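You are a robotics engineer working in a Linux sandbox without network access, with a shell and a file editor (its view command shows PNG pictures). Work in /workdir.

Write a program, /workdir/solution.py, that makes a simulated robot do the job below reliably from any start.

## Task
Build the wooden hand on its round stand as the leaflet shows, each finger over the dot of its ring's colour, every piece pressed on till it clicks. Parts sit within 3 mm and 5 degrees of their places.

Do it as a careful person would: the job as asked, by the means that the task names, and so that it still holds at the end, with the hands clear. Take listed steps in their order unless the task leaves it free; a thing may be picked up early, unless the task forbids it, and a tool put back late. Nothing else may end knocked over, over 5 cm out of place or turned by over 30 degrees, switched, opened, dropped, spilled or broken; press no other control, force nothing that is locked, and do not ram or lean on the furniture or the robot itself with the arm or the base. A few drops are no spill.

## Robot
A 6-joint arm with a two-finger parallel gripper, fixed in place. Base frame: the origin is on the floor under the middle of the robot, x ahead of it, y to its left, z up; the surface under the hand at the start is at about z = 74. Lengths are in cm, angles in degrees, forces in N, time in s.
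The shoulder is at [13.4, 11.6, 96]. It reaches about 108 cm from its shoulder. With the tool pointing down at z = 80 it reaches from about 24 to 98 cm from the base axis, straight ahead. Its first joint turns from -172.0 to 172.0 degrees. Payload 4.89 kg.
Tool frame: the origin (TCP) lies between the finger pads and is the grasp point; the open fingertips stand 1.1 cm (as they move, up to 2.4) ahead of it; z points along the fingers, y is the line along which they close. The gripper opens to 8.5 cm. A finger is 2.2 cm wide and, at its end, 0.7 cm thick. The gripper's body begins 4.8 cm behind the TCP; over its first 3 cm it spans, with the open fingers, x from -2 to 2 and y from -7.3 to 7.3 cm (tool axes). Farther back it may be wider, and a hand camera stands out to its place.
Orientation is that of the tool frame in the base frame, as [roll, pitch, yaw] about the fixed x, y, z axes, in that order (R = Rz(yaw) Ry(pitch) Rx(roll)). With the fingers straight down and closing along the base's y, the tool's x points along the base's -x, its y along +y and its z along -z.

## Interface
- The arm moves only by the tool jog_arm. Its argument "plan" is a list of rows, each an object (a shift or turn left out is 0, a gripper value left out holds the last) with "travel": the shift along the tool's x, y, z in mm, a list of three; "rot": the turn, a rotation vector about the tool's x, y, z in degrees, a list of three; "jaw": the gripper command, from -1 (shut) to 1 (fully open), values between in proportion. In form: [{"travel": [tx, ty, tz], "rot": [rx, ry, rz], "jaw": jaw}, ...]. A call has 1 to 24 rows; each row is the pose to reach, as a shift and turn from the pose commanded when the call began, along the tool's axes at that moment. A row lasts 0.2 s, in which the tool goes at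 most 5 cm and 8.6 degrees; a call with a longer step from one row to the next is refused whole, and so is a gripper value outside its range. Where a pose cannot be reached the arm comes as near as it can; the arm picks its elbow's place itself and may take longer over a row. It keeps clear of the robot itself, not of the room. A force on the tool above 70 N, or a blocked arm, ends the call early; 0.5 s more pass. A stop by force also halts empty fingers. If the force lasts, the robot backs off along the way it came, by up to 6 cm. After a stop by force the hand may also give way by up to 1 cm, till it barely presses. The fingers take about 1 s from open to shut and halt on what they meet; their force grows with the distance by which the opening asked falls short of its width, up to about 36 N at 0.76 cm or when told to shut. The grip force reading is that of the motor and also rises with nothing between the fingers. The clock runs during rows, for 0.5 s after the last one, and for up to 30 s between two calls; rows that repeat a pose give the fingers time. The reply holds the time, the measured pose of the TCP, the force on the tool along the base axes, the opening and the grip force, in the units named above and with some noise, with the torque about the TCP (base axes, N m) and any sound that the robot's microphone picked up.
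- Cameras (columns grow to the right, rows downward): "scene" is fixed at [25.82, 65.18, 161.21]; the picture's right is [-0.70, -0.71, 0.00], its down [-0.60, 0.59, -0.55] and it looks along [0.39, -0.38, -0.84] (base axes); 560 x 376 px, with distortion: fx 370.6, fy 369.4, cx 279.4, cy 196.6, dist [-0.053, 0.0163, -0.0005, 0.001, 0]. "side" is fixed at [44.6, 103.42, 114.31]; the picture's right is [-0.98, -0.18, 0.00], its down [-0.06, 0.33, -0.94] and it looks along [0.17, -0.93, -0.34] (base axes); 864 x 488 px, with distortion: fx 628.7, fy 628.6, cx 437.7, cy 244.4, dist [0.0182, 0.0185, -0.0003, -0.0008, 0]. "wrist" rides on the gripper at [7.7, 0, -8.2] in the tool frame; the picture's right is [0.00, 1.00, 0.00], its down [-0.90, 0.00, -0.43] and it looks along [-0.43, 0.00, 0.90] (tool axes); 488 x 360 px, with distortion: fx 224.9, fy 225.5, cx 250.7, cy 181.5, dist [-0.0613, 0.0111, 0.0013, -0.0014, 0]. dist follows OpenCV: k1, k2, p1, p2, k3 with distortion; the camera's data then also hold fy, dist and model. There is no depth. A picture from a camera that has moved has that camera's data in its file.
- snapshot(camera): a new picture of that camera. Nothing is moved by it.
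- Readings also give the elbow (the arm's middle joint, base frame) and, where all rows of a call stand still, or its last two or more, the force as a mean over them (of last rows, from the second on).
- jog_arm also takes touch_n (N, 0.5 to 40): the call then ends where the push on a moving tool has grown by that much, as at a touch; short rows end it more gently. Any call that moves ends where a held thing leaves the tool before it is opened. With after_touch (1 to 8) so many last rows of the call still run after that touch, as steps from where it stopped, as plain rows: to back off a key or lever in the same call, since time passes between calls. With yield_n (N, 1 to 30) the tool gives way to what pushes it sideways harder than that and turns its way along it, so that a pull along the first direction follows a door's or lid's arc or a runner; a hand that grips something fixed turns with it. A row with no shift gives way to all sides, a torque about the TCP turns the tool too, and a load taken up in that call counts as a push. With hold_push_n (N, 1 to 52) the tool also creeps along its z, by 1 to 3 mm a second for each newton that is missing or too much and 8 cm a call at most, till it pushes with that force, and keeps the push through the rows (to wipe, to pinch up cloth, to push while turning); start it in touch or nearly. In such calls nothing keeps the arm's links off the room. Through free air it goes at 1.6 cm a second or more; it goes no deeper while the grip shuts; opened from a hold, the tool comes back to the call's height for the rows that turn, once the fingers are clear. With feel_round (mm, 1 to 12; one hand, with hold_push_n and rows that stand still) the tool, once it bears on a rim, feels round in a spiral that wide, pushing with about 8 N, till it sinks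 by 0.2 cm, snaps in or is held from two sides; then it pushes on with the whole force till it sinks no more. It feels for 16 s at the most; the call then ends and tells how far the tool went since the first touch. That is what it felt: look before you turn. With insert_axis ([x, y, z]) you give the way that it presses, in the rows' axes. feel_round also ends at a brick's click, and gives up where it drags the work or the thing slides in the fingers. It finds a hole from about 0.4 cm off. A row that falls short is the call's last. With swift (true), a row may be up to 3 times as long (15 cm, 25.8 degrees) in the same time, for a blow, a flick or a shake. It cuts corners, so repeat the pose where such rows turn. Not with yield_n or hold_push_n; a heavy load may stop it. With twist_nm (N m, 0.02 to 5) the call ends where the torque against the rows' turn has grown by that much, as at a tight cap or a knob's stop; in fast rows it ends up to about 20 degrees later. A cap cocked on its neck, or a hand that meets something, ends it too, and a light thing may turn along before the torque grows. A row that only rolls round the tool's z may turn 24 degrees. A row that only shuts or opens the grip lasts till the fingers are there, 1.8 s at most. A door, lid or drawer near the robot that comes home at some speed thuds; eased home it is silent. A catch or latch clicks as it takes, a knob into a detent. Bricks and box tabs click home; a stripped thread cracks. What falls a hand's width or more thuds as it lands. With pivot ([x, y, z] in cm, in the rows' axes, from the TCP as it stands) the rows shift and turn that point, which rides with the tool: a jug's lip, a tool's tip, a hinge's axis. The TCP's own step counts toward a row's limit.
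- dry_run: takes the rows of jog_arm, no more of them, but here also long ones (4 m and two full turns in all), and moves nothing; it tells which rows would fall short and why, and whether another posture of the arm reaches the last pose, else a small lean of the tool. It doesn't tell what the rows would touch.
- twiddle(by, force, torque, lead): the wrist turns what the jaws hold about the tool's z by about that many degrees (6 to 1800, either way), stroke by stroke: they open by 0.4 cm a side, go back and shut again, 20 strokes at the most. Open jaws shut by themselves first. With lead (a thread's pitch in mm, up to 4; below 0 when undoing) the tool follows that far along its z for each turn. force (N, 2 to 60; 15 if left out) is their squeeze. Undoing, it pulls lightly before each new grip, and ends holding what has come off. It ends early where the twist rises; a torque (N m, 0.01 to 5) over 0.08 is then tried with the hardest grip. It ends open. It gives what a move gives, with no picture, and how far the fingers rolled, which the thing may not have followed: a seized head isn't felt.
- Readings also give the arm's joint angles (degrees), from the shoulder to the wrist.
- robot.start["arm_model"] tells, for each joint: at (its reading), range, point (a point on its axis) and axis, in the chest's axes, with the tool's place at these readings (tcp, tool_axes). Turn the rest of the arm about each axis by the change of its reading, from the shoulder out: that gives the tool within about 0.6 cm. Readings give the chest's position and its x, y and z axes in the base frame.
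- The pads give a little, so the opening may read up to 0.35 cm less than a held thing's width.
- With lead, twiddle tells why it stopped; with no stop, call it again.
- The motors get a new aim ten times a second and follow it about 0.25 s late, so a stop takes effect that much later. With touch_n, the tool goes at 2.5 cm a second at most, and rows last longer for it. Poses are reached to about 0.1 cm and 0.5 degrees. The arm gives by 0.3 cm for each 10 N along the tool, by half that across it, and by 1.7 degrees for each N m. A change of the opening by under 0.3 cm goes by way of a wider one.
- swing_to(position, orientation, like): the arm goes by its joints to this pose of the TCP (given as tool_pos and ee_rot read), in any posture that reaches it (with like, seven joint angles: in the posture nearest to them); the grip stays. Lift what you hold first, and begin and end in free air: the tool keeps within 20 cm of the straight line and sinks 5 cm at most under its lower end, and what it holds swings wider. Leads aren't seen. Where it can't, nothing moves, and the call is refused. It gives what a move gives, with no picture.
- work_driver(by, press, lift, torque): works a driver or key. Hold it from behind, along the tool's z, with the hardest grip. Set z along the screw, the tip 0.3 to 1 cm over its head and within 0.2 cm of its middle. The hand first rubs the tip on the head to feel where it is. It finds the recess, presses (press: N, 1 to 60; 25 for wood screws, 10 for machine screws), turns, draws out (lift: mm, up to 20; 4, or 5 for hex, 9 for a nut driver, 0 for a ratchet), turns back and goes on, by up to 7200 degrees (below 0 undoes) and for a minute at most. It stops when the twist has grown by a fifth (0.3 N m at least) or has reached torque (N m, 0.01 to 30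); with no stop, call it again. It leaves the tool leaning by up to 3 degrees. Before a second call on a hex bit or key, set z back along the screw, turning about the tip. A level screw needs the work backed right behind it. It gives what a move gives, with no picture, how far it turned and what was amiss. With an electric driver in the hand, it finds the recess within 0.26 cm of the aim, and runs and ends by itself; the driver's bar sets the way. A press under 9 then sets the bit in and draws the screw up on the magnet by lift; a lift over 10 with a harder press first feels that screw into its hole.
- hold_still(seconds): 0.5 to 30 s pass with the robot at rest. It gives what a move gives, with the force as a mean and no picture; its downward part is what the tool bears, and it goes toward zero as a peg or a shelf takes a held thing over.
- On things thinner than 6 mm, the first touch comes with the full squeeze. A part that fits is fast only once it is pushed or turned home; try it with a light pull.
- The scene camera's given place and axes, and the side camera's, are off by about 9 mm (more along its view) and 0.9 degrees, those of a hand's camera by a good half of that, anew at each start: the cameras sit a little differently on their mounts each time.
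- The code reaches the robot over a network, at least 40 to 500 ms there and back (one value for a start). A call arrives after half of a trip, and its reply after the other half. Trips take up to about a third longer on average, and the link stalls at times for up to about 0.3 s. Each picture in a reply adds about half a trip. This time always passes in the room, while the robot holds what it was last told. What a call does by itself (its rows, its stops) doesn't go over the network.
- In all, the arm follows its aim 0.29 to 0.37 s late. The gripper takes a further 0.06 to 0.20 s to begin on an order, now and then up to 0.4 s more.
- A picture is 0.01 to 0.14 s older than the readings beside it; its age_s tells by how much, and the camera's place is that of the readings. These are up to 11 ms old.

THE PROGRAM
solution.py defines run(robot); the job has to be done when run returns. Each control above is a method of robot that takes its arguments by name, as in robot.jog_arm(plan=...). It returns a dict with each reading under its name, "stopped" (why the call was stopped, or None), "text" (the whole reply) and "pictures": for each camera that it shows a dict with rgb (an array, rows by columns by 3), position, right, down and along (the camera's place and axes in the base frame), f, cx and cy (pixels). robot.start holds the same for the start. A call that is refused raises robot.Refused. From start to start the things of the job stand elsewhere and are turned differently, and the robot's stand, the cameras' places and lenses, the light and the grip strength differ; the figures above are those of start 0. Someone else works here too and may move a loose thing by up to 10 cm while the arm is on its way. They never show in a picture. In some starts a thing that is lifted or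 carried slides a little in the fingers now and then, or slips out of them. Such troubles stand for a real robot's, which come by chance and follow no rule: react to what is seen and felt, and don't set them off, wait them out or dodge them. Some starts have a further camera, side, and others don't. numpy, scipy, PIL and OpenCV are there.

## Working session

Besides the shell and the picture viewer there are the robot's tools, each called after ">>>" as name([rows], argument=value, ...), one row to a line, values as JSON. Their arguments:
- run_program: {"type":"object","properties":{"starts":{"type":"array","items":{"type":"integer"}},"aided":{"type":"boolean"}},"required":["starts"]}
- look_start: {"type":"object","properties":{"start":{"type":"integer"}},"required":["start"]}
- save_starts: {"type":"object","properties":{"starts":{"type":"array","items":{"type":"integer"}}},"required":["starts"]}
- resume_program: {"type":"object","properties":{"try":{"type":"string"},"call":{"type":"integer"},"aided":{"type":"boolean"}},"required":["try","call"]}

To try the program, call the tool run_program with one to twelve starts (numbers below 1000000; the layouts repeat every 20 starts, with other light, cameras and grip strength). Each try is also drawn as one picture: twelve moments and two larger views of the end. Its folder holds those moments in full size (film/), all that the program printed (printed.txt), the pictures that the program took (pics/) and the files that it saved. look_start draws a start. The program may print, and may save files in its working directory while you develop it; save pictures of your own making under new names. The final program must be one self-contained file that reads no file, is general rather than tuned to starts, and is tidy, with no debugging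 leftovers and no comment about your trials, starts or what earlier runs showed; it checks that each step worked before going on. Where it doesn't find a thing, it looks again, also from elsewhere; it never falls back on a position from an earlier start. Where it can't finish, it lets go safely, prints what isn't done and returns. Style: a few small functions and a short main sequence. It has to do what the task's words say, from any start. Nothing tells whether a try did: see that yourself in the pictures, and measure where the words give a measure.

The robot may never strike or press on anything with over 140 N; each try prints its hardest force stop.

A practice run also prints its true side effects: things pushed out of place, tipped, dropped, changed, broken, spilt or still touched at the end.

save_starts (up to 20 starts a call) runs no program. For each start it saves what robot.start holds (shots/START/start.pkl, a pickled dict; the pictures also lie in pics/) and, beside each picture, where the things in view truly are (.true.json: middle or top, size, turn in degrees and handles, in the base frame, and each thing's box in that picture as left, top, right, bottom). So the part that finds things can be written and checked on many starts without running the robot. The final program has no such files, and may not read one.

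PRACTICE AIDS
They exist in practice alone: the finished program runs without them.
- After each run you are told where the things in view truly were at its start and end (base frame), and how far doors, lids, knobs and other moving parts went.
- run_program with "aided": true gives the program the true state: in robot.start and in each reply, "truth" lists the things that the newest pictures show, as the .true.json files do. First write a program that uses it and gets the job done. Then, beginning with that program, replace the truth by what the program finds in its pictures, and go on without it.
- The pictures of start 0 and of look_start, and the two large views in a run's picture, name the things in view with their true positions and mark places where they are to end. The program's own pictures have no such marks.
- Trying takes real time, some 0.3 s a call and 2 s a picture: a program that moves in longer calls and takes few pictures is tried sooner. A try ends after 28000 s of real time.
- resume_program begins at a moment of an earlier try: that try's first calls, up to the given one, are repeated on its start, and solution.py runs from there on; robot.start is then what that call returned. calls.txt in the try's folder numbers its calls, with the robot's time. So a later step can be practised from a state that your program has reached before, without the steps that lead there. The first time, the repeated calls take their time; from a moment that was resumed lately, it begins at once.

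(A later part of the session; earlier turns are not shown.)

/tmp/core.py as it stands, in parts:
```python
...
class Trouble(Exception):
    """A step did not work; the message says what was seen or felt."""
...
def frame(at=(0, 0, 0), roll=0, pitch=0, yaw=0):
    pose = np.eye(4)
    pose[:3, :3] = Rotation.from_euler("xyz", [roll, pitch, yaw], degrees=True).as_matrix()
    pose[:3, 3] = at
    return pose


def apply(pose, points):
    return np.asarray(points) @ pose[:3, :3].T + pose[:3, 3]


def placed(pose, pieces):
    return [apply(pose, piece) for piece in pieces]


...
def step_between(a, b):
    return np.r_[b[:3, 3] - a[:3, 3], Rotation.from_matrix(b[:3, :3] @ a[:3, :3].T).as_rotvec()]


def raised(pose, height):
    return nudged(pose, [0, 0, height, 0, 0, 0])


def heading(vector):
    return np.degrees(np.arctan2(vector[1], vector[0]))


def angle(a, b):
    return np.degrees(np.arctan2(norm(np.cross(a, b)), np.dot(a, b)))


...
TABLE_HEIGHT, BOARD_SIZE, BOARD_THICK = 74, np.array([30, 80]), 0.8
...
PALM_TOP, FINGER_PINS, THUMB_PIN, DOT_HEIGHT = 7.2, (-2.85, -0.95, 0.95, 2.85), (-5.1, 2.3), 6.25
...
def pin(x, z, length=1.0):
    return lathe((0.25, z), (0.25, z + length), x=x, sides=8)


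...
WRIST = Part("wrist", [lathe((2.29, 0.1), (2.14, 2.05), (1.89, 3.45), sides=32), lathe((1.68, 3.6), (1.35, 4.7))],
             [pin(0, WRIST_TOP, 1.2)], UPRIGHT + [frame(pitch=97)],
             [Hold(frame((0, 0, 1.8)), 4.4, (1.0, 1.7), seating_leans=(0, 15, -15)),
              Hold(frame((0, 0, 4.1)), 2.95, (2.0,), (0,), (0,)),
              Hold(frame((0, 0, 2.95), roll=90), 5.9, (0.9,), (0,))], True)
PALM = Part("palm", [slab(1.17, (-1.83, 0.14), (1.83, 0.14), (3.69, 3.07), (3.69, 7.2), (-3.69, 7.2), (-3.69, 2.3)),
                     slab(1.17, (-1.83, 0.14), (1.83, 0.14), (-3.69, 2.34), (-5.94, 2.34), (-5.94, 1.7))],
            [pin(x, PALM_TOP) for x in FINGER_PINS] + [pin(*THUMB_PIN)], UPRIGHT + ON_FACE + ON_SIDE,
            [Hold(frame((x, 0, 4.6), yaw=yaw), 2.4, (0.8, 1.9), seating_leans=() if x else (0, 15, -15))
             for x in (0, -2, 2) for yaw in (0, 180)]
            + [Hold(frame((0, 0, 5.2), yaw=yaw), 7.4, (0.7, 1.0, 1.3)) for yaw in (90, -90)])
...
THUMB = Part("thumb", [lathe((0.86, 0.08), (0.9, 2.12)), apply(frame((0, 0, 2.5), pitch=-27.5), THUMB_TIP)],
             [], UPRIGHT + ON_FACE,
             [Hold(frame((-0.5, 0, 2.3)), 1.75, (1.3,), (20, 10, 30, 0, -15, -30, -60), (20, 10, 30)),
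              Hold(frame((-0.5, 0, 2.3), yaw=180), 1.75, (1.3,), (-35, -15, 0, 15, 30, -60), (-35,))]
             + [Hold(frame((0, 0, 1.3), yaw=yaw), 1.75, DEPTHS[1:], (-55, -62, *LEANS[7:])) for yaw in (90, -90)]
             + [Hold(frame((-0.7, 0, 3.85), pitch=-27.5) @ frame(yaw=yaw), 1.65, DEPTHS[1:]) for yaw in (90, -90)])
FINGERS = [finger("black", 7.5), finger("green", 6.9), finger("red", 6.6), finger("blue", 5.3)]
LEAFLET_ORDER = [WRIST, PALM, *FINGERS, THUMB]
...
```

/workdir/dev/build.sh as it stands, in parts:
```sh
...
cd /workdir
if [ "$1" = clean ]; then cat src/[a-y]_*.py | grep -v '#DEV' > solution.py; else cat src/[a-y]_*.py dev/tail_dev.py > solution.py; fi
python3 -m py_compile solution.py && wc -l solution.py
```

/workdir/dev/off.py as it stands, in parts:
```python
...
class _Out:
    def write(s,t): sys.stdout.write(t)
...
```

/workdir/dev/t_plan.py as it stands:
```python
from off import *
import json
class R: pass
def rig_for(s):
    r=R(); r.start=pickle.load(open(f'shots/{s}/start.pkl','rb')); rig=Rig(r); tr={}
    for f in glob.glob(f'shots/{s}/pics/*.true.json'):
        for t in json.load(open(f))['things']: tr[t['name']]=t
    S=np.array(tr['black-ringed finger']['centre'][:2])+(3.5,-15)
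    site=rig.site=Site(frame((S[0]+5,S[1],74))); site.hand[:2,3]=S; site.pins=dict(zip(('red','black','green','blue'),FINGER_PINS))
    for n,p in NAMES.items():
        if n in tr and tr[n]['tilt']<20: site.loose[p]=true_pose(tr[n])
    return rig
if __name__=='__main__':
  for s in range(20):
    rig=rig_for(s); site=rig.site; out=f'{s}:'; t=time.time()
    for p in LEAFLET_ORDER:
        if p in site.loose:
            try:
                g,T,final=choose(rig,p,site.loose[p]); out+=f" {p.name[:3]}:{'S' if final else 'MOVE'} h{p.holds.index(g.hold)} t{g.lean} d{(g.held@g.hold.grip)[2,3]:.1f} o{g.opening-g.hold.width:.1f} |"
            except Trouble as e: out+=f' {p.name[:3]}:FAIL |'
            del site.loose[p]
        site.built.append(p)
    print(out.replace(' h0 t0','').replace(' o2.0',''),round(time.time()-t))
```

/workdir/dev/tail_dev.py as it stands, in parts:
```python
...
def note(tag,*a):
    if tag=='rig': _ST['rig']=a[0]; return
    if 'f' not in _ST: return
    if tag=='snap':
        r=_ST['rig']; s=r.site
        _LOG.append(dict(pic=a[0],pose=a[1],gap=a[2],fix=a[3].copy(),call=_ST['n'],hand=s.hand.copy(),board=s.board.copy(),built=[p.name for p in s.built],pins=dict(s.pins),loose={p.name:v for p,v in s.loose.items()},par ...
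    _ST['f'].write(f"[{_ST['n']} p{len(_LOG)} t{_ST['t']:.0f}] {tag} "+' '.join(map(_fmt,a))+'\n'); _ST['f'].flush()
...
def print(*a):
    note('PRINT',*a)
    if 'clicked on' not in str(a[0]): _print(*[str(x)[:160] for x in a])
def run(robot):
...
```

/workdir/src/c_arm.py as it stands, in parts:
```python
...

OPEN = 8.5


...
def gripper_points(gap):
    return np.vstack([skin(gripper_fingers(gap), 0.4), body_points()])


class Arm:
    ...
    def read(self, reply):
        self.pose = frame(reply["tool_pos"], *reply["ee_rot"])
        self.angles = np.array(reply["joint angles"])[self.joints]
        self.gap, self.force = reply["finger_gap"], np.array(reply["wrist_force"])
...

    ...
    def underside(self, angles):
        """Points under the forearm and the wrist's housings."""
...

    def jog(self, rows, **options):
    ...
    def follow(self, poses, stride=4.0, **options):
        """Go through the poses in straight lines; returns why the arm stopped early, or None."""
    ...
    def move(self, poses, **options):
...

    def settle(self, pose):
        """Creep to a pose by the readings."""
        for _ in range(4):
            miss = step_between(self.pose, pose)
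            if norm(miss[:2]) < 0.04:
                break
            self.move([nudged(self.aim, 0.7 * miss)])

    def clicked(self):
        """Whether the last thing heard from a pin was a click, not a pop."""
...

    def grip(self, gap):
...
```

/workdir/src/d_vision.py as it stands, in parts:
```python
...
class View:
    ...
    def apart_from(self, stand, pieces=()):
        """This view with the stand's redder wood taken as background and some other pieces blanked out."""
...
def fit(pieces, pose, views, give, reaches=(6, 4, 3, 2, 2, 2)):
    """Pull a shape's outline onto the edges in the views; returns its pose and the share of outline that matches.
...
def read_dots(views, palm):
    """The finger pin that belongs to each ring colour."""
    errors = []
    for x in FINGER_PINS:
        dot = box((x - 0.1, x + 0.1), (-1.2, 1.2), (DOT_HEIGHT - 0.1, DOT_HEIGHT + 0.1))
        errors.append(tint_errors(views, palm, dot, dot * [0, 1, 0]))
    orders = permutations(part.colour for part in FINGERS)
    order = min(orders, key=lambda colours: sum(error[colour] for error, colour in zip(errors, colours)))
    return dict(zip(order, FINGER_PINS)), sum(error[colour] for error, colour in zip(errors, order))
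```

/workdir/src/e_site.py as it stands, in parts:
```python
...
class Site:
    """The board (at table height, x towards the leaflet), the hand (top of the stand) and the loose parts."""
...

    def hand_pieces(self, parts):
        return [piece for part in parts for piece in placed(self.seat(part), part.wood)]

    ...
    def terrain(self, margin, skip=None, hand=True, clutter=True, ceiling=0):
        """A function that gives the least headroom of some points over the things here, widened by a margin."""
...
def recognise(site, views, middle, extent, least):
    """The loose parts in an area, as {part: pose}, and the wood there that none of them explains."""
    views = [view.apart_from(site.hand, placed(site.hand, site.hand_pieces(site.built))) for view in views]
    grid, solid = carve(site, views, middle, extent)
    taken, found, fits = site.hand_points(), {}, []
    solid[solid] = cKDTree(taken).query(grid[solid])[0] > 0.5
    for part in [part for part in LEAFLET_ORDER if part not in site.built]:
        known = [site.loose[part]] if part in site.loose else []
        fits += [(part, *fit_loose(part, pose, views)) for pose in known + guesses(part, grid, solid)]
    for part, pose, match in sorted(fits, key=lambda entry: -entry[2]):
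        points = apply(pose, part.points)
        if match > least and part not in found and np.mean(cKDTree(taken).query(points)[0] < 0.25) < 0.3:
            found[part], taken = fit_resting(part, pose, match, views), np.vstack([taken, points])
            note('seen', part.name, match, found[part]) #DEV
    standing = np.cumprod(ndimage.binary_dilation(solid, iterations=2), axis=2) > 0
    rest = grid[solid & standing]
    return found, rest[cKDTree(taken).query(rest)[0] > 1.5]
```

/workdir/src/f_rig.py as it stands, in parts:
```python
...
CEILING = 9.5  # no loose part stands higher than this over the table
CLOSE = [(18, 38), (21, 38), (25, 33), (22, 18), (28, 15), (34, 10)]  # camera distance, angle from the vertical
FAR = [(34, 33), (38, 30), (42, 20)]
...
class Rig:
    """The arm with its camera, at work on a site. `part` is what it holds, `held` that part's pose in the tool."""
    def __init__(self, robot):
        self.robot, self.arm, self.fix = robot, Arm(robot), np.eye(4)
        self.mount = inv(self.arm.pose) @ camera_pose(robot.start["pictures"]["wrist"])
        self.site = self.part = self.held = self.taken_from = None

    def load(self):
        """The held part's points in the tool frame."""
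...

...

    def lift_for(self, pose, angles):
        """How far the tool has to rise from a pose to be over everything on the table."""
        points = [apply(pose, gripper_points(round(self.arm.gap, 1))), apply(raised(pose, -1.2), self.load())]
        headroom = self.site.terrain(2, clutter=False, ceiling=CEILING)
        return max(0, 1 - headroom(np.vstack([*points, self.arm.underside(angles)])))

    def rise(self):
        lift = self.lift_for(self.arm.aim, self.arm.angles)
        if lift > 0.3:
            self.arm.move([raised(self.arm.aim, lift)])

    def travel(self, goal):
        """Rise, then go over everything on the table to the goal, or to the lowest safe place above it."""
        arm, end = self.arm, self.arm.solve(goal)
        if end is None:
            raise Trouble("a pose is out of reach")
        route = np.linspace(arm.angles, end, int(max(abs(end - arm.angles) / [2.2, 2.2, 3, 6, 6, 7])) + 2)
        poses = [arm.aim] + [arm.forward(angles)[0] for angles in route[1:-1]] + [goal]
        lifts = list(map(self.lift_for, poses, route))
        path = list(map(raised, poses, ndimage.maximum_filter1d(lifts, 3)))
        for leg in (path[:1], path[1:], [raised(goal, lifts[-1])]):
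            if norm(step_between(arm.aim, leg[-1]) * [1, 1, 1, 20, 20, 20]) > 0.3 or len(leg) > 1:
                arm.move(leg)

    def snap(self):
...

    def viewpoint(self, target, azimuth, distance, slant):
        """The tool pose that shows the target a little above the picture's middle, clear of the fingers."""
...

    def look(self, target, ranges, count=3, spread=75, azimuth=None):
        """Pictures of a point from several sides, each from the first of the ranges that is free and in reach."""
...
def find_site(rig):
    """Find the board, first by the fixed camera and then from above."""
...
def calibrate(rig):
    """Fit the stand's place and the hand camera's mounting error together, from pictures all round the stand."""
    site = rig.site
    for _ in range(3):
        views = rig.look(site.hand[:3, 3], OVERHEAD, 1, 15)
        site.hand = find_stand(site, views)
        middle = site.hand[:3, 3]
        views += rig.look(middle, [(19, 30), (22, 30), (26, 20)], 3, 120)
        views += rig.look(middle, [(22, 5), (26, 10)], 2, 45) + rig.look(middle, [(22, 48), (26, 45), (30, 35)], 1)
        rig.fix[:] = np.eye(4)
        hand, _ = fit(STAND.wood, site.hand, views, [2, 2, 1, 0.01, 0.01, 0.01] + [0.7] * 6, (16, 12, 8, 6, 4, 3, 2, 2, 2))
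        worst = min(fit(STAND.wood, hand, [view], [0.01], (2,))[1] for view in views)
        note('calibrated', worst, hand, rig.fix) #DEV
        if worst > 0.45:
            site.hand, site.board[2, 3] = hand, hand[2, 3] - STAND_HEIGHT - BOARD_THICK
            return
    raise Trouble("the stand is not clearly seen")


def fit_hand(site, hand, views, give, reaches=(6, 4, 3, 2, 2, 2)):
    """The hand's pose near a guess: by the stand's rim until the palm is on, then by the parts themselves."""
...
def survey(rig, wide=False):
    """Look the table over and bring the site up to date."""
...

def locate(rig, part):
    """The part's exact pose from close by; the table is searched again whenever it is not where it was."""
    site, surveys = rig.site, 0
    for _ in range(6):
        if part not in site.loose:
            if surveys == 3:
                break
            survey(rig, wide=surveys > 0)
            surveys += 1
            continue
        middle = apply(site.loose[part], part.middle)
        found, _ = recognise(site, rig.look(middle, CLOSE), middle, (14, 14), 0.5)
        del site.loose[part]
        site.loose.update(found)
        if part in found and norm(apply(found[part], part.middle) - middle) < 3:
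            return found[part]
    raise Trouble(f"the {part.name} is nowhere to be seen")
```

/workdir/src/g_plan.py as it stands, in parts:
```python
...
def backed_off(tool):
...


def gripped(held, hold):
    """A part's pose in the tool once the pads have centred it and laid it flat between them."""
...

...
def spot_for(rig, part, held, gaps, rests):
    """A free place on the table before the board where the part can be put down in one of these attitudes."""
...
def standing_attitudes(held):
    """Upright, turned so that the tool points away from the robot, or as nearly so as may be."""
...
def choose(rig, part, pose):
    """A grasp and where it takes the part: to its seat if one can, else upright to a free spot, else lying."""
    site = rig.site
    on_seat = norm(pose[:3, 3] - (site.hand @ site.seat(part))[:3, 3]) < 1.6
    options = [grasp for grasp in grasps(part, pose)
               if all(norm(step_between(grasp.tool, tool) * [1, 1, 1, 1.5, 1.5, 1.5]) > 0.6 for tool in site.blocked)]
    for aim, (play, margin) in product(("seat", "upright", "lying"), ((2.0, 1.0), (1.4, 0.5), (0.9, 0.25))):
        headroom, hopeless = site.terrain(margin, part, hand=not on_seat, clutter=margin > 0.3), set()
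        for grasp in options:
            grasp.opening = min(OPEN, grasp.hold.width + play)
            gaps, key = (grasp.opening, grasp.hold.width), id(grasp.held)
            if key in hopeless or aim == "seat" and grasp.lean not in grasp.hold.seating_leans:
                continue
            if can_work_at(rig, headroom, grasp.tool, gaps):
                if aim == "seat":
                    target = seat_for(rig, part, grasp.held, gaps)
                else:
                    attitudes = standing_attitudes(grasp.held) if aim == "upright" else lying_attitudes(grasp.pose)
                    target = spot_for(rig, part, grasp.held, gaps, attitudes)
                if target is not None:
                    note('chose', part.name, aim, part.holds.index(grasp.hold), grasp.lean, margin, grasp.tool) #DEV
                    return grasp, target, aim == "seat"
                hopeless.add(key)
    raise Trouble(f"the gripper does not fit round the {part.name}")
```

View /workdir/v/a.png

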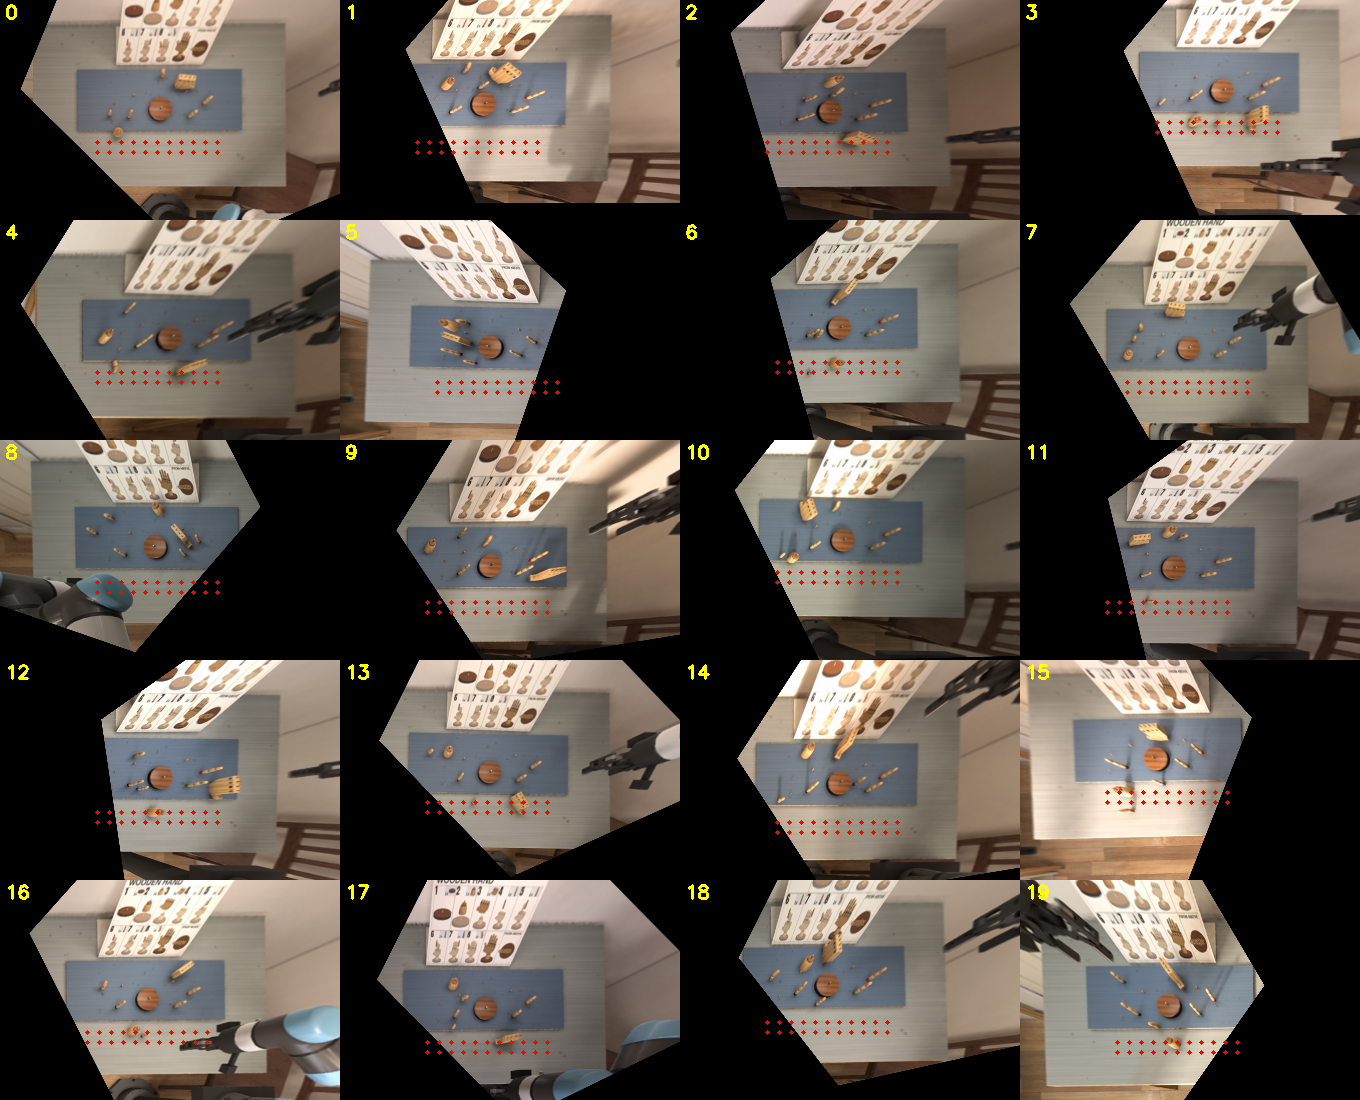

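```bash
cd /workdir && cp -r src /tmp/src_ctx3 && cat > src/h_act.py <<'E'
# ---------------------------------------------------------------- handling the parts

def see_held(rig):
    """Bring the held part's pose in the tool up to date: it may have slid or swung between the pads."""
    view, pads = rig.snap().apart_from(rig.site.hand), frame((0, 0, 1.2))
    view.given = inv(rig.arm.pose @ pads) @ view.given
    pieces, down = placed(inv(pads) @ rig.held, rig.part.wood), -rig.arm.pose[2, :3]
    give = [0.15, 0.05, 0.3, 0.5, 1.5 if rig.part in (WRIST, PALM) else 5, 0.5]
    fits = [fit(pieces, frame(down * slide), [view], give) for slide in np.arange(0, 2.5, 0.4)]
    slip, match = max(fits, key=lambda found: found[1] - 0.1 * norm(found[0][:3, 3]))
    note('in hand', match, slip) #DEV
    if match > 0.4:
        rig.held = pads @ slip @ inv(pads) @ rig.held


def pick(rig, part, grasp):
    arm, site = rig.arm, rig.site
    arm.grip(grasp.opening)
    rig.travel(backed_off(grasp.tool))
    match = fit(part.wood, grasp.pose, [rig.snap().apart_from(site.hand)], [0.1], (3, 2))[1]
    note('hover', match) #DEV
    if match < 0.35:
        raise Trouble("it is no longer where it was")
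    if arm.follow([backed_off(grasp.tool), grasp.tool], touch_n=3):
        short = norm(arm.pose[:3, 3] - grasp.tool[:3, 3])
        arm.move([raised(arm.aim, 0.2)])
        if short > 0.3:
            site.blocked.append(grasp.tool)
            raise Trouble(f"the gripper touched something {short:.1f} cm short of it")
    else:
        arm.settle(grasp.tool, 0.08)
    arm.grip(0)
    note('gripped', arm.gap, arm.force, step_between(grasp.tool, arm.pose)) #DEV
    if abs(arm.gap - grasp.hold.width) > 0.45:
        gap = arm.gap
        let_go(rig, grasp.opening)
        raise Trouble(f"the fingers shut to {gap:.1f} cm on it")
    rig.part, rig.held, rig.taken_from = part, gripped(inv(arm.pose) @ grasp.pose, grasp.hold), grasp.pose
    del site.loose[part]
    rig.rise()
    see_held(rig)


def let_go(rig, opening):
    rig.arm.grip(opening)
    rig.part = None
    rig.arm.follow([backed_off(rig.arm.aim)], touch_n=4)


def hold_over(rig, place):
    """Carry the held part over a place; returns the tool pose that sets it down there."""
    rig.travel(place @ inv(rig.held))
    see_held(rig)
    tool = place @ inv(rig.held)
    rig.arm.move([raised(tool, rig.arm.aim[2, 3] - tool[2, 3])])
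    return tool


def put_down(rig, spot, opening):
    arm, part, tool = rig.arm, rig.part, hold_over(rig, spot)
    if not arm.follow([raised(tool, 0.6)], touch_n=2):
        arm.follow([raised(tool, -1)], stride=0.08, touch_n=1.5)
    note('put down', arm.force, step_between(tool, arm.pose)) #DEV
    rig.check_grip()
    let_go(rig, opening)
    rig.site.loose[part] = spot


def check_hand(rig):
    """With a part held over it, check that the hand is where it was."""
    site = rig.site
    held = placed(rig.arm.pose @ rig.held, rig.part.wood + rig.part.trim)
    match = fit_hand(site, site.hand, [rig.snap().apart_from(None, held)], 0.02, (3, 2, 2))[1]
    note('track', match) #DEV
    if match < 0.35:
        raise Trouble("the hand is no longer where it was")


def press_on(rig, seat, opening):
    """Lower the held part onto its pin, feeling round for the hole if need be, until it clicks."""
    arm, site, tool = rig.arm, rig.site, hold_over(rig, rig.site.hand @ seat)
    check_hand(rig)
    arm.heard = ""
    if not arm.follow([raised(tool, 2.8)], touch_n=2.5):
        arm.settle(raised(tool, 2.8), 0.04)
        note('settled', step_between(tool, arm.pose)) #DEV
        arm.follow([raised(arm.aim, -3.2)], stride=0.25, touch_n=2.5)
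    note('touched', arm.heard, arm.force, step_between(tool, arm.pose)) #DEV
    if arm.pose[2, 3] - tool[2, 3] > 4.2:
        raise Trouble("it met something well above its pin")
    for push, spiral in ((12, 3), (18, 5)):
        if not arm.clicked():
            rig.check_grip()
            arm.jog([{}] * 10, hold_push_n=push, insert_axis=(-tool[2, :3]).tolist(), feel_round=spiral)
            note('felt', arm.heard, arm.force, step_between(tool, arm.pose)) #DEV
    if not arm.clicked():
        raise Trouble("it did not click")
    site.built.append(rig.part)
    let_go(rig, opening)


def inspect(rig, part):
    """Look at the part just pressed on; it counts as loose again if it is not in its place."""
    site, seat = rig.site, rig.site.seat(part)
    views = close_views(rig, part, site.hand @ seat)
    hand, _ = fit_hand(site, site.hand, views, 0.5)
    alone = [view.apart_from(hand, placed(hand, site.hand_pieces(site.built[:-1]))) for view in views]
    pose, match = fit(part.wood, hand @ seat, alone, [0.2, 0.2, 0.2, 0.1, 0.1, 20], (5, 4, 3, 2, 2, 2, 2))
    shift = norm(pose[:3, 3] - (hand @ seat)[:3, 3])
    twist = 0 if part.round else angle(pose[:3, 0], site.hand[:3, 0])
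    note('inspected', part.name, match, shift, twist, step_between(hand @ seat, pose), hand) #DEV
    if match < 0.4 or shift > 0.3 or twist > 2.8 or not rig.arm.clicked():
        site.loose[site.built.pop()] = pose
        raise Trouble(f"it is not seen in its place (shift {shift:.1f} cm, twist {twist:.0f} degrees)")
    site.hand = hand
    if part is PALM:
        site.pins = find_pins(rig, views)


def find_pins(rig, views):
    """The pin for each ring colour, looking at the palm's dots from more places while they are unclear."""
    palm = rig.site.hand @ rig.site.seat(PALM)
    for ranges in (CLOSE[1:], CLOSE[2:], FAR):
        pins, margin = read_dots(views, palm)
        note('dots', str(pins), margin) #DEV
        if margin > 0.15:
            break
        views = views + rig.look(apply(palm, PALM.middle), ranges, 4)
    return pins


def free_hand(rig):
    """Put down what is still held, on a free spot or else where it came from, then lift the gripper and open it."""
    arm = rig.arm
    if rig.part and arm.gap < SHUT:
        rig.part = None
        arm.read(rig.robot.hold_still(seconds=4))
    rig.rise()
    if rig.part:
        see_held(rig)
        gaps = (min(OPEN, arm.gap + 1.4), arm.gap)
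        spot = spot_for(rig, rig.part, rig.held, gaps, standing_attitudes(rig.held))
        put_down(rig, rig.taken_from if spot is None else spot, gaps[0])
        free_hand(rig)
        survey(rig)
    elif arm.gap < OPEN - 0.3:
        arm.grip(OPEN)


def build_in(rig, part):
    """Get one part onto its pin, standing it up first if need be and starting over after any trouble."""
    for _ in range(15):
        try:
            free_hand(rig)
            if part not in rig.site.built:
                grasp, target, is_seat = choose(rig, part, locate(rig, part))
                pick(rig, part, grasp)
                (press_on if is_seat else put_down)(rig, target, grasp.opening)
                free_hand(rig)
            if part in rig.site.built:
                return inspect(rig, part)
        except Trouble as trouble:
            print(f"{part.name}: {trouble}")
    raise Trouble(f"the {part.name} could not be put on")


def withdraw(rig):
    for _ in range(3):
        try:
            free_hand(rig)
            return rig.travel(rig.viewpoint(rig.site.hand[:3, 3] - [10, 0, 0], 0, 45, 25))
        except Trouble as trouble:
            print(f"Withdrawing: {trouble}")


def run(robot):
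    rig = Rig(robot)
    note('rig', rig) #DEV
    try:
        find_site(rig)
        calibrate(rig)
        for part in LEAFLET_ORDER:
            build_in(rig, part)
        print("The hand is built: every part has clicked on and is seen in its place.")
    except Trouble as trouble:
        missing = [part.name for part in LEAFLET_ORDER if part not in rig.site.built]
        print(f"Stopped, as {trouble}. Not put on: {', '.join(missing)}.")
    withdraw(rig)
E
python3 - <<'E'
import re
def sub(f,a,b,n=1):
    s=open(f).read(); assert s.count(a)>=1,(f,a); open(f,'w').write(s.replace(a,b) if n==0 else s.replace(a,b,n))
sub('src/c_arm.py','OPEN = 8.5\n','OPEN, SHUT = 8.5, 0.8  # under SHUT there is nothing between the fingers\n')
sub('src/c_arm.py','''    def settle(self, pose):
        """Creep to a pose by the readings."""''','''    def settle(self, pose, within):
        """Creep to a pose by the readings."""''')
sub('src/c_arm.py','if norm(miss[:2]) < 0.04:','if norm(miss[:2]) < within:')
sub('src/f_rig.py','''        self.site = self.part = self.held = self.taken_from = None
''','''        self.site = Site(frame((65, 0, TABLE_HEIGHT)))
        self.part = self.held = self.taken_from = None

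    def check_grip(self):
        if self.arm.gap < SHUT:
            raise Trouble("it slipped out of the fingers")
''')
sub('src/f_rig.py','''    def lift_for(self, pose, angles):
        """How far the tool has to rise from a pose to be over everything on the table."""
        points = [apply(pose, gripper_points(round(self.arm.gap, 1))), apply(raised(pose, -1.2), self.load())]
        headroom = self.site.terrain(2, clutter=False, ceiling=CEILING)
        return max(0, 1 - headroom(np.vstack([*points, self.arm.underside(angles)])))

    def rise(self):
        lift = self.lift_for(self.arm.aim, self.arm.angles)
        if lift > 0.3:
            self.arm.move([raised(self.arm.aim, lift)])
''','''    def lifts(self, poses, postures):
        """How far the tool has to rise from each pose to be over everything on the table."""
        headroom, gripper = self.site.terrain(2, clutter=False, ceiling=CEILING), gripper_points(round(self.arm.gap, 1))
        return [max(0, 1 - headroom(np.vstack([apply(pose, gripper), apply(raised(pose, -1.2), self.load()),
                                               self.arm.underside(angles)]))) for pose, angles in zip(poses, postures)]

    def rise(self):
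        """Go straight up till clear of everything; slowly at first with a part, which may sit on a pin."""
        start, lift = self.arm.aim, self.lifts([self.arm.aim], [self.arm.angles])[0]
        if lift > 1.5 and self.part:
            self.arm.move([raised(start, 1.5)], stride=0.3)
        if lift > 0.3:
            self.arm.move([raised(start, lift)])
''')
sub('src/f_rig.py','lifts = list(map(self.lift_for, poses, route))','lifts = self.lifts(poses, route)')
sub('src/f_rig.py','''def locate(rig, part):''','''def close_views(rig, part, pose):
    """Pictures of a part from close by; a thumb on the hand shows its turn best from its own side."""
    middle, site = apply(pose, part.middle), rig.site
    if part is THUMB and site.is_at_seat(part, pose):
        return rig.look(middle, BESIDE, 3, 45, heading(site.hand[:3, 0]))
    return rig.look(middle, CLOSE)


def locate(rig, part):''')
sub('src/f_rig.py','recognise(site, rig.look(middle, CLOSE), middle, (14, 14), 0.5)','recognise(site, close_views(rig, part, site.loose[part]), middle, (14, 14), 0.5)')
sub('src/f_rig.py','FAR = [','BESIDE = [(18, 30), (21, 30), (25, 25), (28, 15)]\nFAR = [')
sub('src/f_rig.py','''    raise Trouble(f"the {part.name} is nowhere to be seen")''','''    raise Trouble("it is nowhere to be seen")''')
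sub('src/f_rig.py','if surveys == 3:','if surveys == 2:')
sub('src/e_site.py','''    def hand_pieces(self''','''    def is_at_seat(self, part, pose):
        return norm(pose[:3, 3] - (self.hand @ self.seat(part))[:3, 3]) < 1.6

    def hand_pieces(self''')
sub('src/e_site.py','''        known = [site.loose[part]] if part in site.loose else []
''','''        known = [site.loose[part]] if part in site.loose else []
        known += [site.hand @ site.seat(part)] if part is LEAFLET_ORDER[len(site.built)] else []
''')
sub('src/g_plan.py','''    site = rig.site
    on_seat = norm(pose[:3, 3] - (site.hand @ site.seat(part))[:3, 3]) < 1.6
''','''    site, on_seat = rig.site, rig.site.is_at_seat(part, pose)
''')
sub('src/g_plan.py','raise Trouble(f"the gripper does not fit round the {part.name}")','raise Trouble("the gripper does not fit round it")')
sub('src/d_vision.py','''    """The finger pin that belongs to each ring colour."""''','''    """The finger pin that belongs to each ring colour, and by how much that reading beats the next best."""''')
sub('src/d_vision.py','''    orders = permutations(part.colour for part in FINGERS)
    order = min(orders, key=lambda colours: sum(error[colour] for error, colour in zip(errors, colours)))
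    return dict(zip(order, FINGER_PINS)), sum(error[colour] for error, colour in zip(errors, order))
''','''    best, second, *_ = sorted((sum(error[colour] for error, colour in zip(errors, order)), order)
                              for order in permutations(part.colour for part in FINGERS))
    return dict(zip(best[1], FINGER_PINS)), second[0] - best[0]
''')
sub('dev/tail_dev.py',"if 'clicked on' not in str(a[0]): _print","if 'is built' not in str(a[0]): _print")
E
dev/build.sh && timeout 550 python3 dev/t_plan.py
```

```text
1165 solution.py
0: wri:S d1.0 | pal:S d0.8 | bla:S d1.3 | gre:S d1.3 | red:S d1.3 | blu:S d1.3 | thu:S h0 t20 d1.3 | 4
1: wri:S h0 t15 d1.0 | pal:S h1 t0 d0.8 | bla:S d1.3 | gre:S d1.3 | red:S d1.3 | blu:S d1.3 o1.4 | thu:MOVE h1 t15 d1.3 | 7
2: wri:S d1.0 | pal:S d0.8 | bla:S d1.3 | gre:S d1.3 | red:S d1.3 | blu:S d1.3 | thu:S h0 t20 d1.3 | 5
3: wri:S d1.0 | pal:S d0.8 | bla:S d1.3 | gre:S d1.3 | red:S d1.3 | blu:S d1.3 | thu:S h0 t20 d1.3 | 4
4: wri:S d1.0 | pal:S d0.8 | bla:S d1.3 | gre:S d1.3 | red:S d1.3 | blu:S d1.3 | 4
5: wri:S d1.0 | pal:S h1 t0 d1.9 | bla:S d1.3 | gre:S d1.3 | red:S d1.3 | blu:S d1.3 | thu:MOVE d1.3 | 5
6: wri:S d1.0 | pal:S d0.8 | bla:S d1.3 | gre:S d1.3 | red:S d1.3 | blu:S d1.3 | thu:S h1 t-35 d1.3 | 4
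7: wri:S d1.0 | pal:S d0.8 | bla:S d1.3 | gre:S d1.3 | red:S d1.3 | blu:S d1.3 | thu:S h0 t20 d1.3 | 4
8: wri:S d1.0 | pal:S d0.8 | bla:S d1.3 | gre:S d1.3 | red:S d1.3 | blu:S d1.3 | thu:MOVE h0 t10 d1.3 | 9
9: wri:S d1.0 | pal:S d0.8 | bla:S d1.3 | gre:S d1.3 | red:S d1.3 | blu:S d1.3 | thu:S h0 t20 d1.3 | 4
10: wri:S d1.0 | pal:S h1 t15 d0.8 | bla:S d1.3 | gre:S d1.3 | red:S d1.3 | blu:S d1.3 | thu:MOVE h1 t0 d1.3 | 5
11: wri:S d1.0 | pal:S d0.8 | bla:S d1.3 | gre:S d1.3 | red:S d1.3 | blu:S d1.3 | thu:MOVE d1.3 | 4
12: wri:S d1.0 | pal:S d0.8 | bla:S d1.3 | gre:S d1.3 | red:S d1.3 | blu:S d1.3 | thu:S h0 t20 d1.3 o1.4 | 3
13: wri:S d1.0 | pal:S d0.8 | bla:S d1.3 | gre:S d1.3 | red:S d1.3 | blu:S d1.3 | thu:S h0 t20 d1.3 | 3
14: wri:S d1.0 | pal:S d0.8 | bla:S d1.3 | gre:S d1.3 | red:S d1.3 | blu:MOVE h0 t15 d1.3 | thu:S h0 t20 d1.3 | 6
15: wri:S d1.0 | pal:S d0.8 | bla:S d1.3 | gre:S d1.3 | red:S d1.3 | blu:S d1.3 | thu:S h0 t20 d1.3 | 4
16: wri:S d1.0 | pal:S d0.8 | bla:S d1.3 | gre:S d1.3 | red:S d1.3 | blu:S d1.3 | thu:MOVE h0 t10 d1.3 | 5
17: wri:S d1.0 | pal:S d0.8 | bla:S d1.3 | gre:S d1.3 | red:S d1.3 | blu:S d1.3 | thu:MOVE h2 t-55 d2.0 | 4
18: wri:S d1.0 | pal:S h1 t0 d0.8 | bla:S d1.3 | gre:S d1.3 | red:S d1.3 | blu:S d1.3 | thu:MOVE d1.3 | 5
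19: wri:S d1.0 | pal:S d0.8 | bla:S d1.3 | gre:S d1.3 | red:S d1.3 | blu:S d1.3 | thu:S h0 t20 d1.3 | 4
```

```bash
cd /workdir && cp solution.py /tmp/sol_dev1.py && (nohup python3 dev/t_drop.py 1 150 > /tmp/drop1.txt 2>&1 &) ; sleep 1; echo started
```

```text
started
```

>>> run_program(starts=[13,15,19,33,37,17,5,1], aided=true)

```text
start 13: the program ran to its end; ended at 861 s after 451 calls; force stops 0; side effects: none; picture: runs/018_start13/film.png
truly, at the start (base frame, cm): wooden wrist middle [74.7, 57.0, 77.7], turned -99.0 degrees; wooden palm middle [49.4, 22.6, 78.1], turned 32.0 degrees; black-ringed finger middle [61.5, 51.5, 78.5], turned -90.0 degrees; green-ringed finger middle [61.5, 22.5, 78.2], turned -90.0 degrees; red-ringed finger middle [68.0, 15.5, 78.1], turned -90.0 degrees; blue-ringed finger middle [50.2, 44.0, 76.6], turned -105.0 degrees; wooden thumb middle [74.1, 65.8, 77.4], turned 31.0 degrees; round hand stand middle [65.0, 36.5, 76.3], turned -90.0 degrees; wooden hand drawing board middle [70.0, 36.5, 74.9], turned -90.0 degrees
truly, at the end (base frame, cm): wooden wrist middle [65.0, 36.5, 79.6], turned -138.0 degrees; wooden palm middle [65.0, 37.7, 85.4], turned -90.0 degrees; black-ringed finger middle [65.0, 37.5, 92.3], turned 135.0 degrees; green-ringed finger middle [65.0, 35.6, 92.0], turned 165.0 degrees; red-ringed finger middle [65.0, 39.4, 91.8], turned 163.0 degrees; blue-ringed finger middle [65.0, 33.7, 91.2], turned 134.0 degrees; wooden thumb middle [65.1, 42.1, 86.4], turned -100.0 degrees; round hand stand middle [65.0, 36.5, 76.3], turned -90.0 degrees; wooden hand drawing board middle [70.0, 36.5, 74.9], turned -90.0 degrees
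thumb: it is not seen in its place (shift 0.1 cm, twist 7 degrees)
thumb: it is no longer where it was
thumb: it is no longer where it was
thumb: it is no longer where it was
thumb: it is no longer where it was
thumb: it is no longer where it was
thumb: it is no longer where it was
thumb: it is no longer where it was
thumb: it is no longer where it was
thumb: it is no longer where it was
thumb: it is no longer where it was
thumb: it is no longer where it was
thumb: it is no longer where it was
thumb: it is no longer where it was
thumb: it is not seen in its place (shift 0.1 cm, twist 8 degrees)
Stopped, as the thumb could not be put on. Not put on: thumb.
built 6 cpu 68

start 15: the program ran to its end; ended at 1395 s after 597 calls; force stops 0; side effects: none; picture: runs/018_start15/film.png
truly, at the start (base frame, cm): wooden wrist middle [54.8, 52.1, 76.9], turned 178.0 degrees; wooden palm middle [80.5, 34.6, 78.9], turned -86.0 degrees; black-ringed finger middle [66.5, 51.5, 78.5], turned -90.0 degrees; green-ringed finger middle [66.5, 22.5, 78.2], turned -90.0 degrees; red-ringed finger middle [73.0, 15.5, 78.1], turned -90.0 degrees; blue-ringed finger middle [58.5, 35.1, 76.6], turned 41.0 degrees; wooden thumb middle [45.2, 50.7, 76.6], turned -9.0 degrees
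truly, at the end (base frame, cm): wooden wrist middle [70.1, 36.6, 79.6], turned 67.0 degrees; wooden palm middle [70.1, 37.8, 85.4], turned -91.0 degrees; black-ringed finger middle [70.1, 37.6, 92.3], turned 141.0 degrees; green-ringed finger middle [70.1, 35.7, 92.0], turned 162.0 degrees; red-ringed finger middle [70.1, 39.5, 91.8], turned 173.0 degrees; blue-ringed finger middle [70.0, 33.8, 91.2], turned -75.0 degrees; wooden thumb middle [70.1, 42.2, 86.4], turned -84.0 degrees; round hand stand middle [70.1, 36.6, 76.3], turned -91.0 degrees; wooden hand drawing board middle [75.0, 36.5, 74.9], turned -90.0 degrees
thumb: it is not seen in its place (shift 0.1 cm, twist 6 degrees)
thumb: it is not seen in its place (shift 0.1 cm, twist 6 degrees)
thumb: it is no longer where it was
thumb: it is not seen in its place (shift 0.1 cm, twist 7 degrees)
thumb: it is not seen in its place (shift 0.1 cm, twist 11 degrees)
thumb: it is no longer where it was
thumb: it is no longer where it was
thumb: it is no longer where it was
thumb: it is no longer where it was
thumb: it is no longer where it was
thumb: it is no longer where it was
thumb: it is no longer where it was
thumb: it is not seen in its place (shift 0.1 cm, twist 10 degrees)
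thumb: it is not seen in its place (shift 0.1 cm, twist 5 degrees)
thumb: it is not seen in its place (shift 0.1 cm, twist 5 degrees)
Stopped, as the thumb could not be put on. Not put on: thumb.
built 6 cpu 73

start 19: the program ran to its end; ended at 716 s after 314 calls; force stops 0; side effects: none; picture: runs/018_start19/film.png
truly, at the start (base frame, cm): wooden wrist middle [37.5, 30.0, 76.9], turned 78.0 degrees; wooden palm middle [66.8, 27.0, 78.9], turned 34.0 degrees; black-ringed finger middle [51.5, 46.5, 78.5], turned -90.0 degrees; green-ringed finger middle [51.5, 17.5, 78.2], turned -90.0 degrees; red-ringed finger middle [58.0, 10.5, 78.1], turned -90.0 degrees; blue-ringed finger middle [66.9, 53.1, 77.4], turned -9.0 degrees; wooden thumb middle [45.0, 37.5, 77.4], turned 26.0 degrees; round hand stand middle [55.0, 31.5, 76.3], turned -90.0 degrees; wooden hand drawing board middle [60.0, 31.5, 74.9], turned -90.0 degrees; wooden hand leaflet middle [86.5, 30.5, 87.3], turned -90.0 degrees
truly, at the end (base frame, cm): wooden wrist middle [55.0, 31.5, 79.6], turned 46.0 degrees; wooden palm middle [55.0, 32.6, 85.4], turned -90.0 degrees; black-ringed finger middle [55.0, 32.4, 92.3], turned 135.0 degrees; green-ringed finger middle [55.0, 30.5, 92.0], turned -157.0 degrees; red-ringed finger middle [55.0, 34.3, 91.8], turned 164.0 degrees; blue-ringed finger middle [55.0, 28.6, 91.2], turned -134.0 degrees; wooden thumb middle [55.0, 37.1, 86.4], turned -89.0 degrees; round hand stand middle [55.0, 31.5, 76.3], turned -90.0 degrees; wooden hand drawing board middle [60.0, 31.5, 74.9], turned -90.0 degrees
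green-ringed finger: the move stopped early: stopped in row 12: the held thing left the tool; the commanded pose is now the measured one
built 7 cpu 67

start 33: the program ran to its end; ended at 878 s after 443 calls; force stops 0; side effects: none; picture: runs/018_start33/film.png
truly, at the start (base frame, cm): wooden wrist middle [74.7, 57.0, 77.7], turned -99.0 degrees; wooden palm middle [49.4, 22.6, 78.1], turned 32.0 degrees; black-ringed finger middle [61.5, 51.5, 78.5], turned -90.0 degrees; green-ringed finger middle [61.5, 22.5, 78.2], turned -90.0 degrees; red-ringed finger middle [68.0, 15.5, 78.1], turned -90.0 degrees; blue-ringed finger middle [50.2, 44.0, 76.6], turned -105.0 degrees; wooden thumb middle [74.1, 65.8, 77.4], turned 31.0 degrees
truly, at the end (base frame, cm): wooden wrist middle [65.0, 36.5, 79.6], turned -133.0 degrees; wooden palm middle [65.0, 37.7, 85.4], turned -90.0 degrees; black-ringed finger middle [65.0, 37.5, 92.3], turned 142.0 degrees; green-ringed finger middle [65.0, 35.6, 92.0], turned 159.0 degrees; red-ringed finger middle [65.0, 39.4, 91.8], turned 168.0 degrees; blue-ringed finger middle [65.0, 33.7, 91.2], turned 130.0 degrees; wooden thumb middle [65.1, 42.1, 86.4], turned -103.0 degrees; round hand stand middle [65.0, 36.5, 76.3], turned -90.0 degrees; wooden hand drawing board middle [70.0, 36.5, 74.9], turned -90.0 degrees
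thumb: it is not seen in its place (shift 0.1 cm, twist 10 degrees)
thumb: it is no longer where it was
thumb: it is no longer where it was
thumb: it is no longer where it was
thumb: it is no longer where it was
thumb: it is no longer where it was
thumb: it is no longer where it was
thumb: it is no longer where it was
thumb: it is no longer where it was
thumb: it is no longer where it was
thumb: it is no longer where it was
thumb: it is no longer where it was
thumb: it is no longer where it was
thumb: it is no longer where it was
thumb: it is no longer where it was
Stopped, as the thumb could not be put on. Not put on: thumb.
built 6 cpu 65

start 37: the program ran to its end; ended at 1362 s after 589 calls; force stops 0; side effects: none; picture: runs/018_start37/film.png
truly, at the start (base frame, cm): wooden wrist middle [67.1, 52.1, 77.7], turned -132.0 degrees; wooden palm middle [39.5, 26.9, 78.1], turned -79.0 degrees; black-ringed finger middle [51.5, 51.5, 78.5], turned -90.0 degrees; green-ringed finger middle [51.5, 22.5, 78.2], turned -90.0 degrees; red-ringed finger middle [58.0, 15.5, 78.1], turned -90.0 degrees; blue-ringed finger middle [45.8, 52.6, 77.4], turned -50.0 degrees; wooden thumb middle [59.7, 47.0, 77.4], turned 41.0 degrees
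truly, at the end (base frame, cm): wooden wrist middle [55.0, 36.5, 79.6], turned -173.0 degrees; wooden palm middle [55.0, 37.6, 85.4], turned -89.0 degrees; black-ringed finger middle [55.0, 37.4, 92.3], turned 131.0 degrees; green-ringed finger middle [55.0, 35.5, 92.0], turned 159.0 degrees; red-ringed finger middle [55.0, 39.3, 91.8], turned 160.0 degrees; blue-ringed finger middle [55.0, 33.6, 91.2], turned 166.0 degrees; wooden thumb middle [54.9, 42.1, 86.4], turned -88.0 degrees; round hand stand middle [55.0, 36.5, 76.3], turned -90.0 degrees; wooden hand drawing board middle [60.0, 36.5, 74.9], turned -90.0 degrees
thumb: the move stopped early: stopped in row 16: the held thing left the tool; the commanded pose is now the measured one
thumb: the move stopped early: stopped in row 1: the held thing left the tool; the commanded pose is now the measured one
thumb: it slipped out of the fingers
thumb: the move stopped early: stopped in row 6: the held thing left the tool; the commanded pose is now the measured one
thumb: the move stopped early: stopped in row 6: the held thing left the tool; the commanded pose is now the measured one
built 7 cpu 160

start 17: the program ran to its end; ended at 696 s after 305 calls; force stops 0; side effects: none; picture: runs/018_start17/film.png
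truly, at the start (base frame, cm): wooden wrist middle [67.1, 52.1, 77.7], turned -132.0 degrees; wooden palm middle [39.5, 26.9, 78.1], turned -79.0 degrees; black-ringed finger middle [51.5, 51.5, 78.5], turned -90.0 degrees; green-ringed finger middle [51.5, 22.5, 78.2], turned -90.0 degrees; red-ringed finger middle [58.0, 15.5, 78.1], turned -90.0 degrees; blue-ringed finger middle [45.8, 52.6, 77.4], turned -50.0 degrees; wooden thumb middle [59.7, 47.0, 77.4], turned 41.0 degrees
truly, at the end (base frame, cm): wooden wrist middle [55.0, 36.5, 79.6], turned -165.0 degrees; wooden palm middle [55.0, 37.7, 85.4], turned -90.0 degrees; black-ringed finger middle [55.0, 37.5, 92.3], turned 137.0 degrees; green-ringed finger middle [55.0, 35.6, 92.0], turned 157.0 degrees; red-ringed finger middle [55.0, 39.4, 91.8], turned 165.0 degrees; blue-ringed finger middle [55.0, 33.7, 91.2], turned 164.0 degrees; wooden thumb middle [55.0, 42.1, 86.4], turned -92.0 degrees; round hand stand middle [55.0, 36.5, 76.3], turned -90.0 degrees; wooden hand drawing board middle [60.0, 36.5, 74.9], turned -90.0 degrees
built 7 cpu 55

start 5: the program ran to its end; ended at 680 s after 311 calls; force stops 0; side effects: none; picture: runs/018_start5/film.png
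truly, at the start (base frame, cm): wooden wrist middle [64.7, 50.1, 77.7], turned -144.0 degrees; wooden palm middle [57.4, 44.2, 78.9], turned -109.0 degrees; black-ringed finger middle [51.5, 46.5, 78.5], turned -90.0 degrees; green-ringed finger middle [51.5, 17.5, 78.2], turned -90.0 degrees; red-ringed finger middle [58.0, 10.5, 78.1], turned -90.0 degrees; blue-ringed finger middle [47.2, 39.3, 77.4], turned -142.0 degrees; wooden thumb middle [66.0, 43.3, 77.4], turned 13.0 degrees; round hand stand middle [55.0, 31.5, 76.3], turned -90.0 degrees
truly, at the end (base frame, cm): wooden wrist middle [55.0, 31.5, 79.6], turned 163.0 degrees; wooden palm middle [55.0, 32.7, 85.4], turned -90.0 degrees; black-ringed finger middle [55.0, 32.5, 92.3], turned 180.0 degrees; green-ringed finger middle [55.0, 30.6, 92.0], turned 164.0 degrees; red-ringed finger middle [55.0, 34.4, 91.8], turned 165.0 degrees; blue-ringed finger middle [55.0, 28.7, 91.2], turned 104.0 degrees; wooden thumb middle [55.0, 37.1, 86.4], turned -90.0 degrees; round hand stand middle [55.0, 31.5, 76.3], turned -90.0 degrees; wooden hand drawing board middle [60.0, 31.5, 74.9], turned -90.0 degrees
built 7 cpu 54

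start 1: the program ran to its end; ended at 808 s after 306 calls; force stops 0; side effects: none; picture: runs/018_start1/film.png
truly, at the start (base frame, cm): wooden wrist middle [74.5, 58.7, 77.7], turned 135.0 degrees; wooden palm middle [77.9, 35.3, 78.9], turned -128.0 degrees; black-ringed finger middle [61.5, 56.5, 78.5], turned -90.0 degrees; green-ringed finger middle [61.5, 27.5, 78.2], turned -90.0 degrees; red-ringed finger middle [68.0, 20.5, 78.1], turned -90.0 degrees; blue-ringed finger middle [73.0, 43.1, 77.4], turned -87.0 degrees; wooden thumb middle [81.4, 50.4, 77.4], turned -103.0 degrees; round hand stand middle [65.0, 41.5, 76.3], turned -90.0 degrees; wooden hand drawing board middle [70.0, 41.5, 74.9], turned -90.0 degrees
truly, at the end (base frame, cm): wooden wrist middle [65.0, 41.5, 79.6], turned 95.0 degrees; wooden palm middle [65.0, 42.7, 85.4], turned -90.0 degrees; black-ringed finger middle [65.0, 42.5, 92.3], turned 133.0 degrees; green-ringed finger middle [65.0, 40.6, 92.0], turned 154.0 degrees; red-ringed finger middle [65.0, 44.4, 91.8], turned 167.0 degrees; blue-ringed finger middle [65.0, 38.7, 91.2], turned 2.0 degrees; wooden thumb middle [64.9, 47.1, 86.4], turned -91.0 degrees; round hand stand middle [65.0, 41.5, 76.3], turned -90.0 degrees; wooden hand drawing board middle [70.0, 41.5, 74.9], turned -90.0 degrees
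built 7 cpu 56
```

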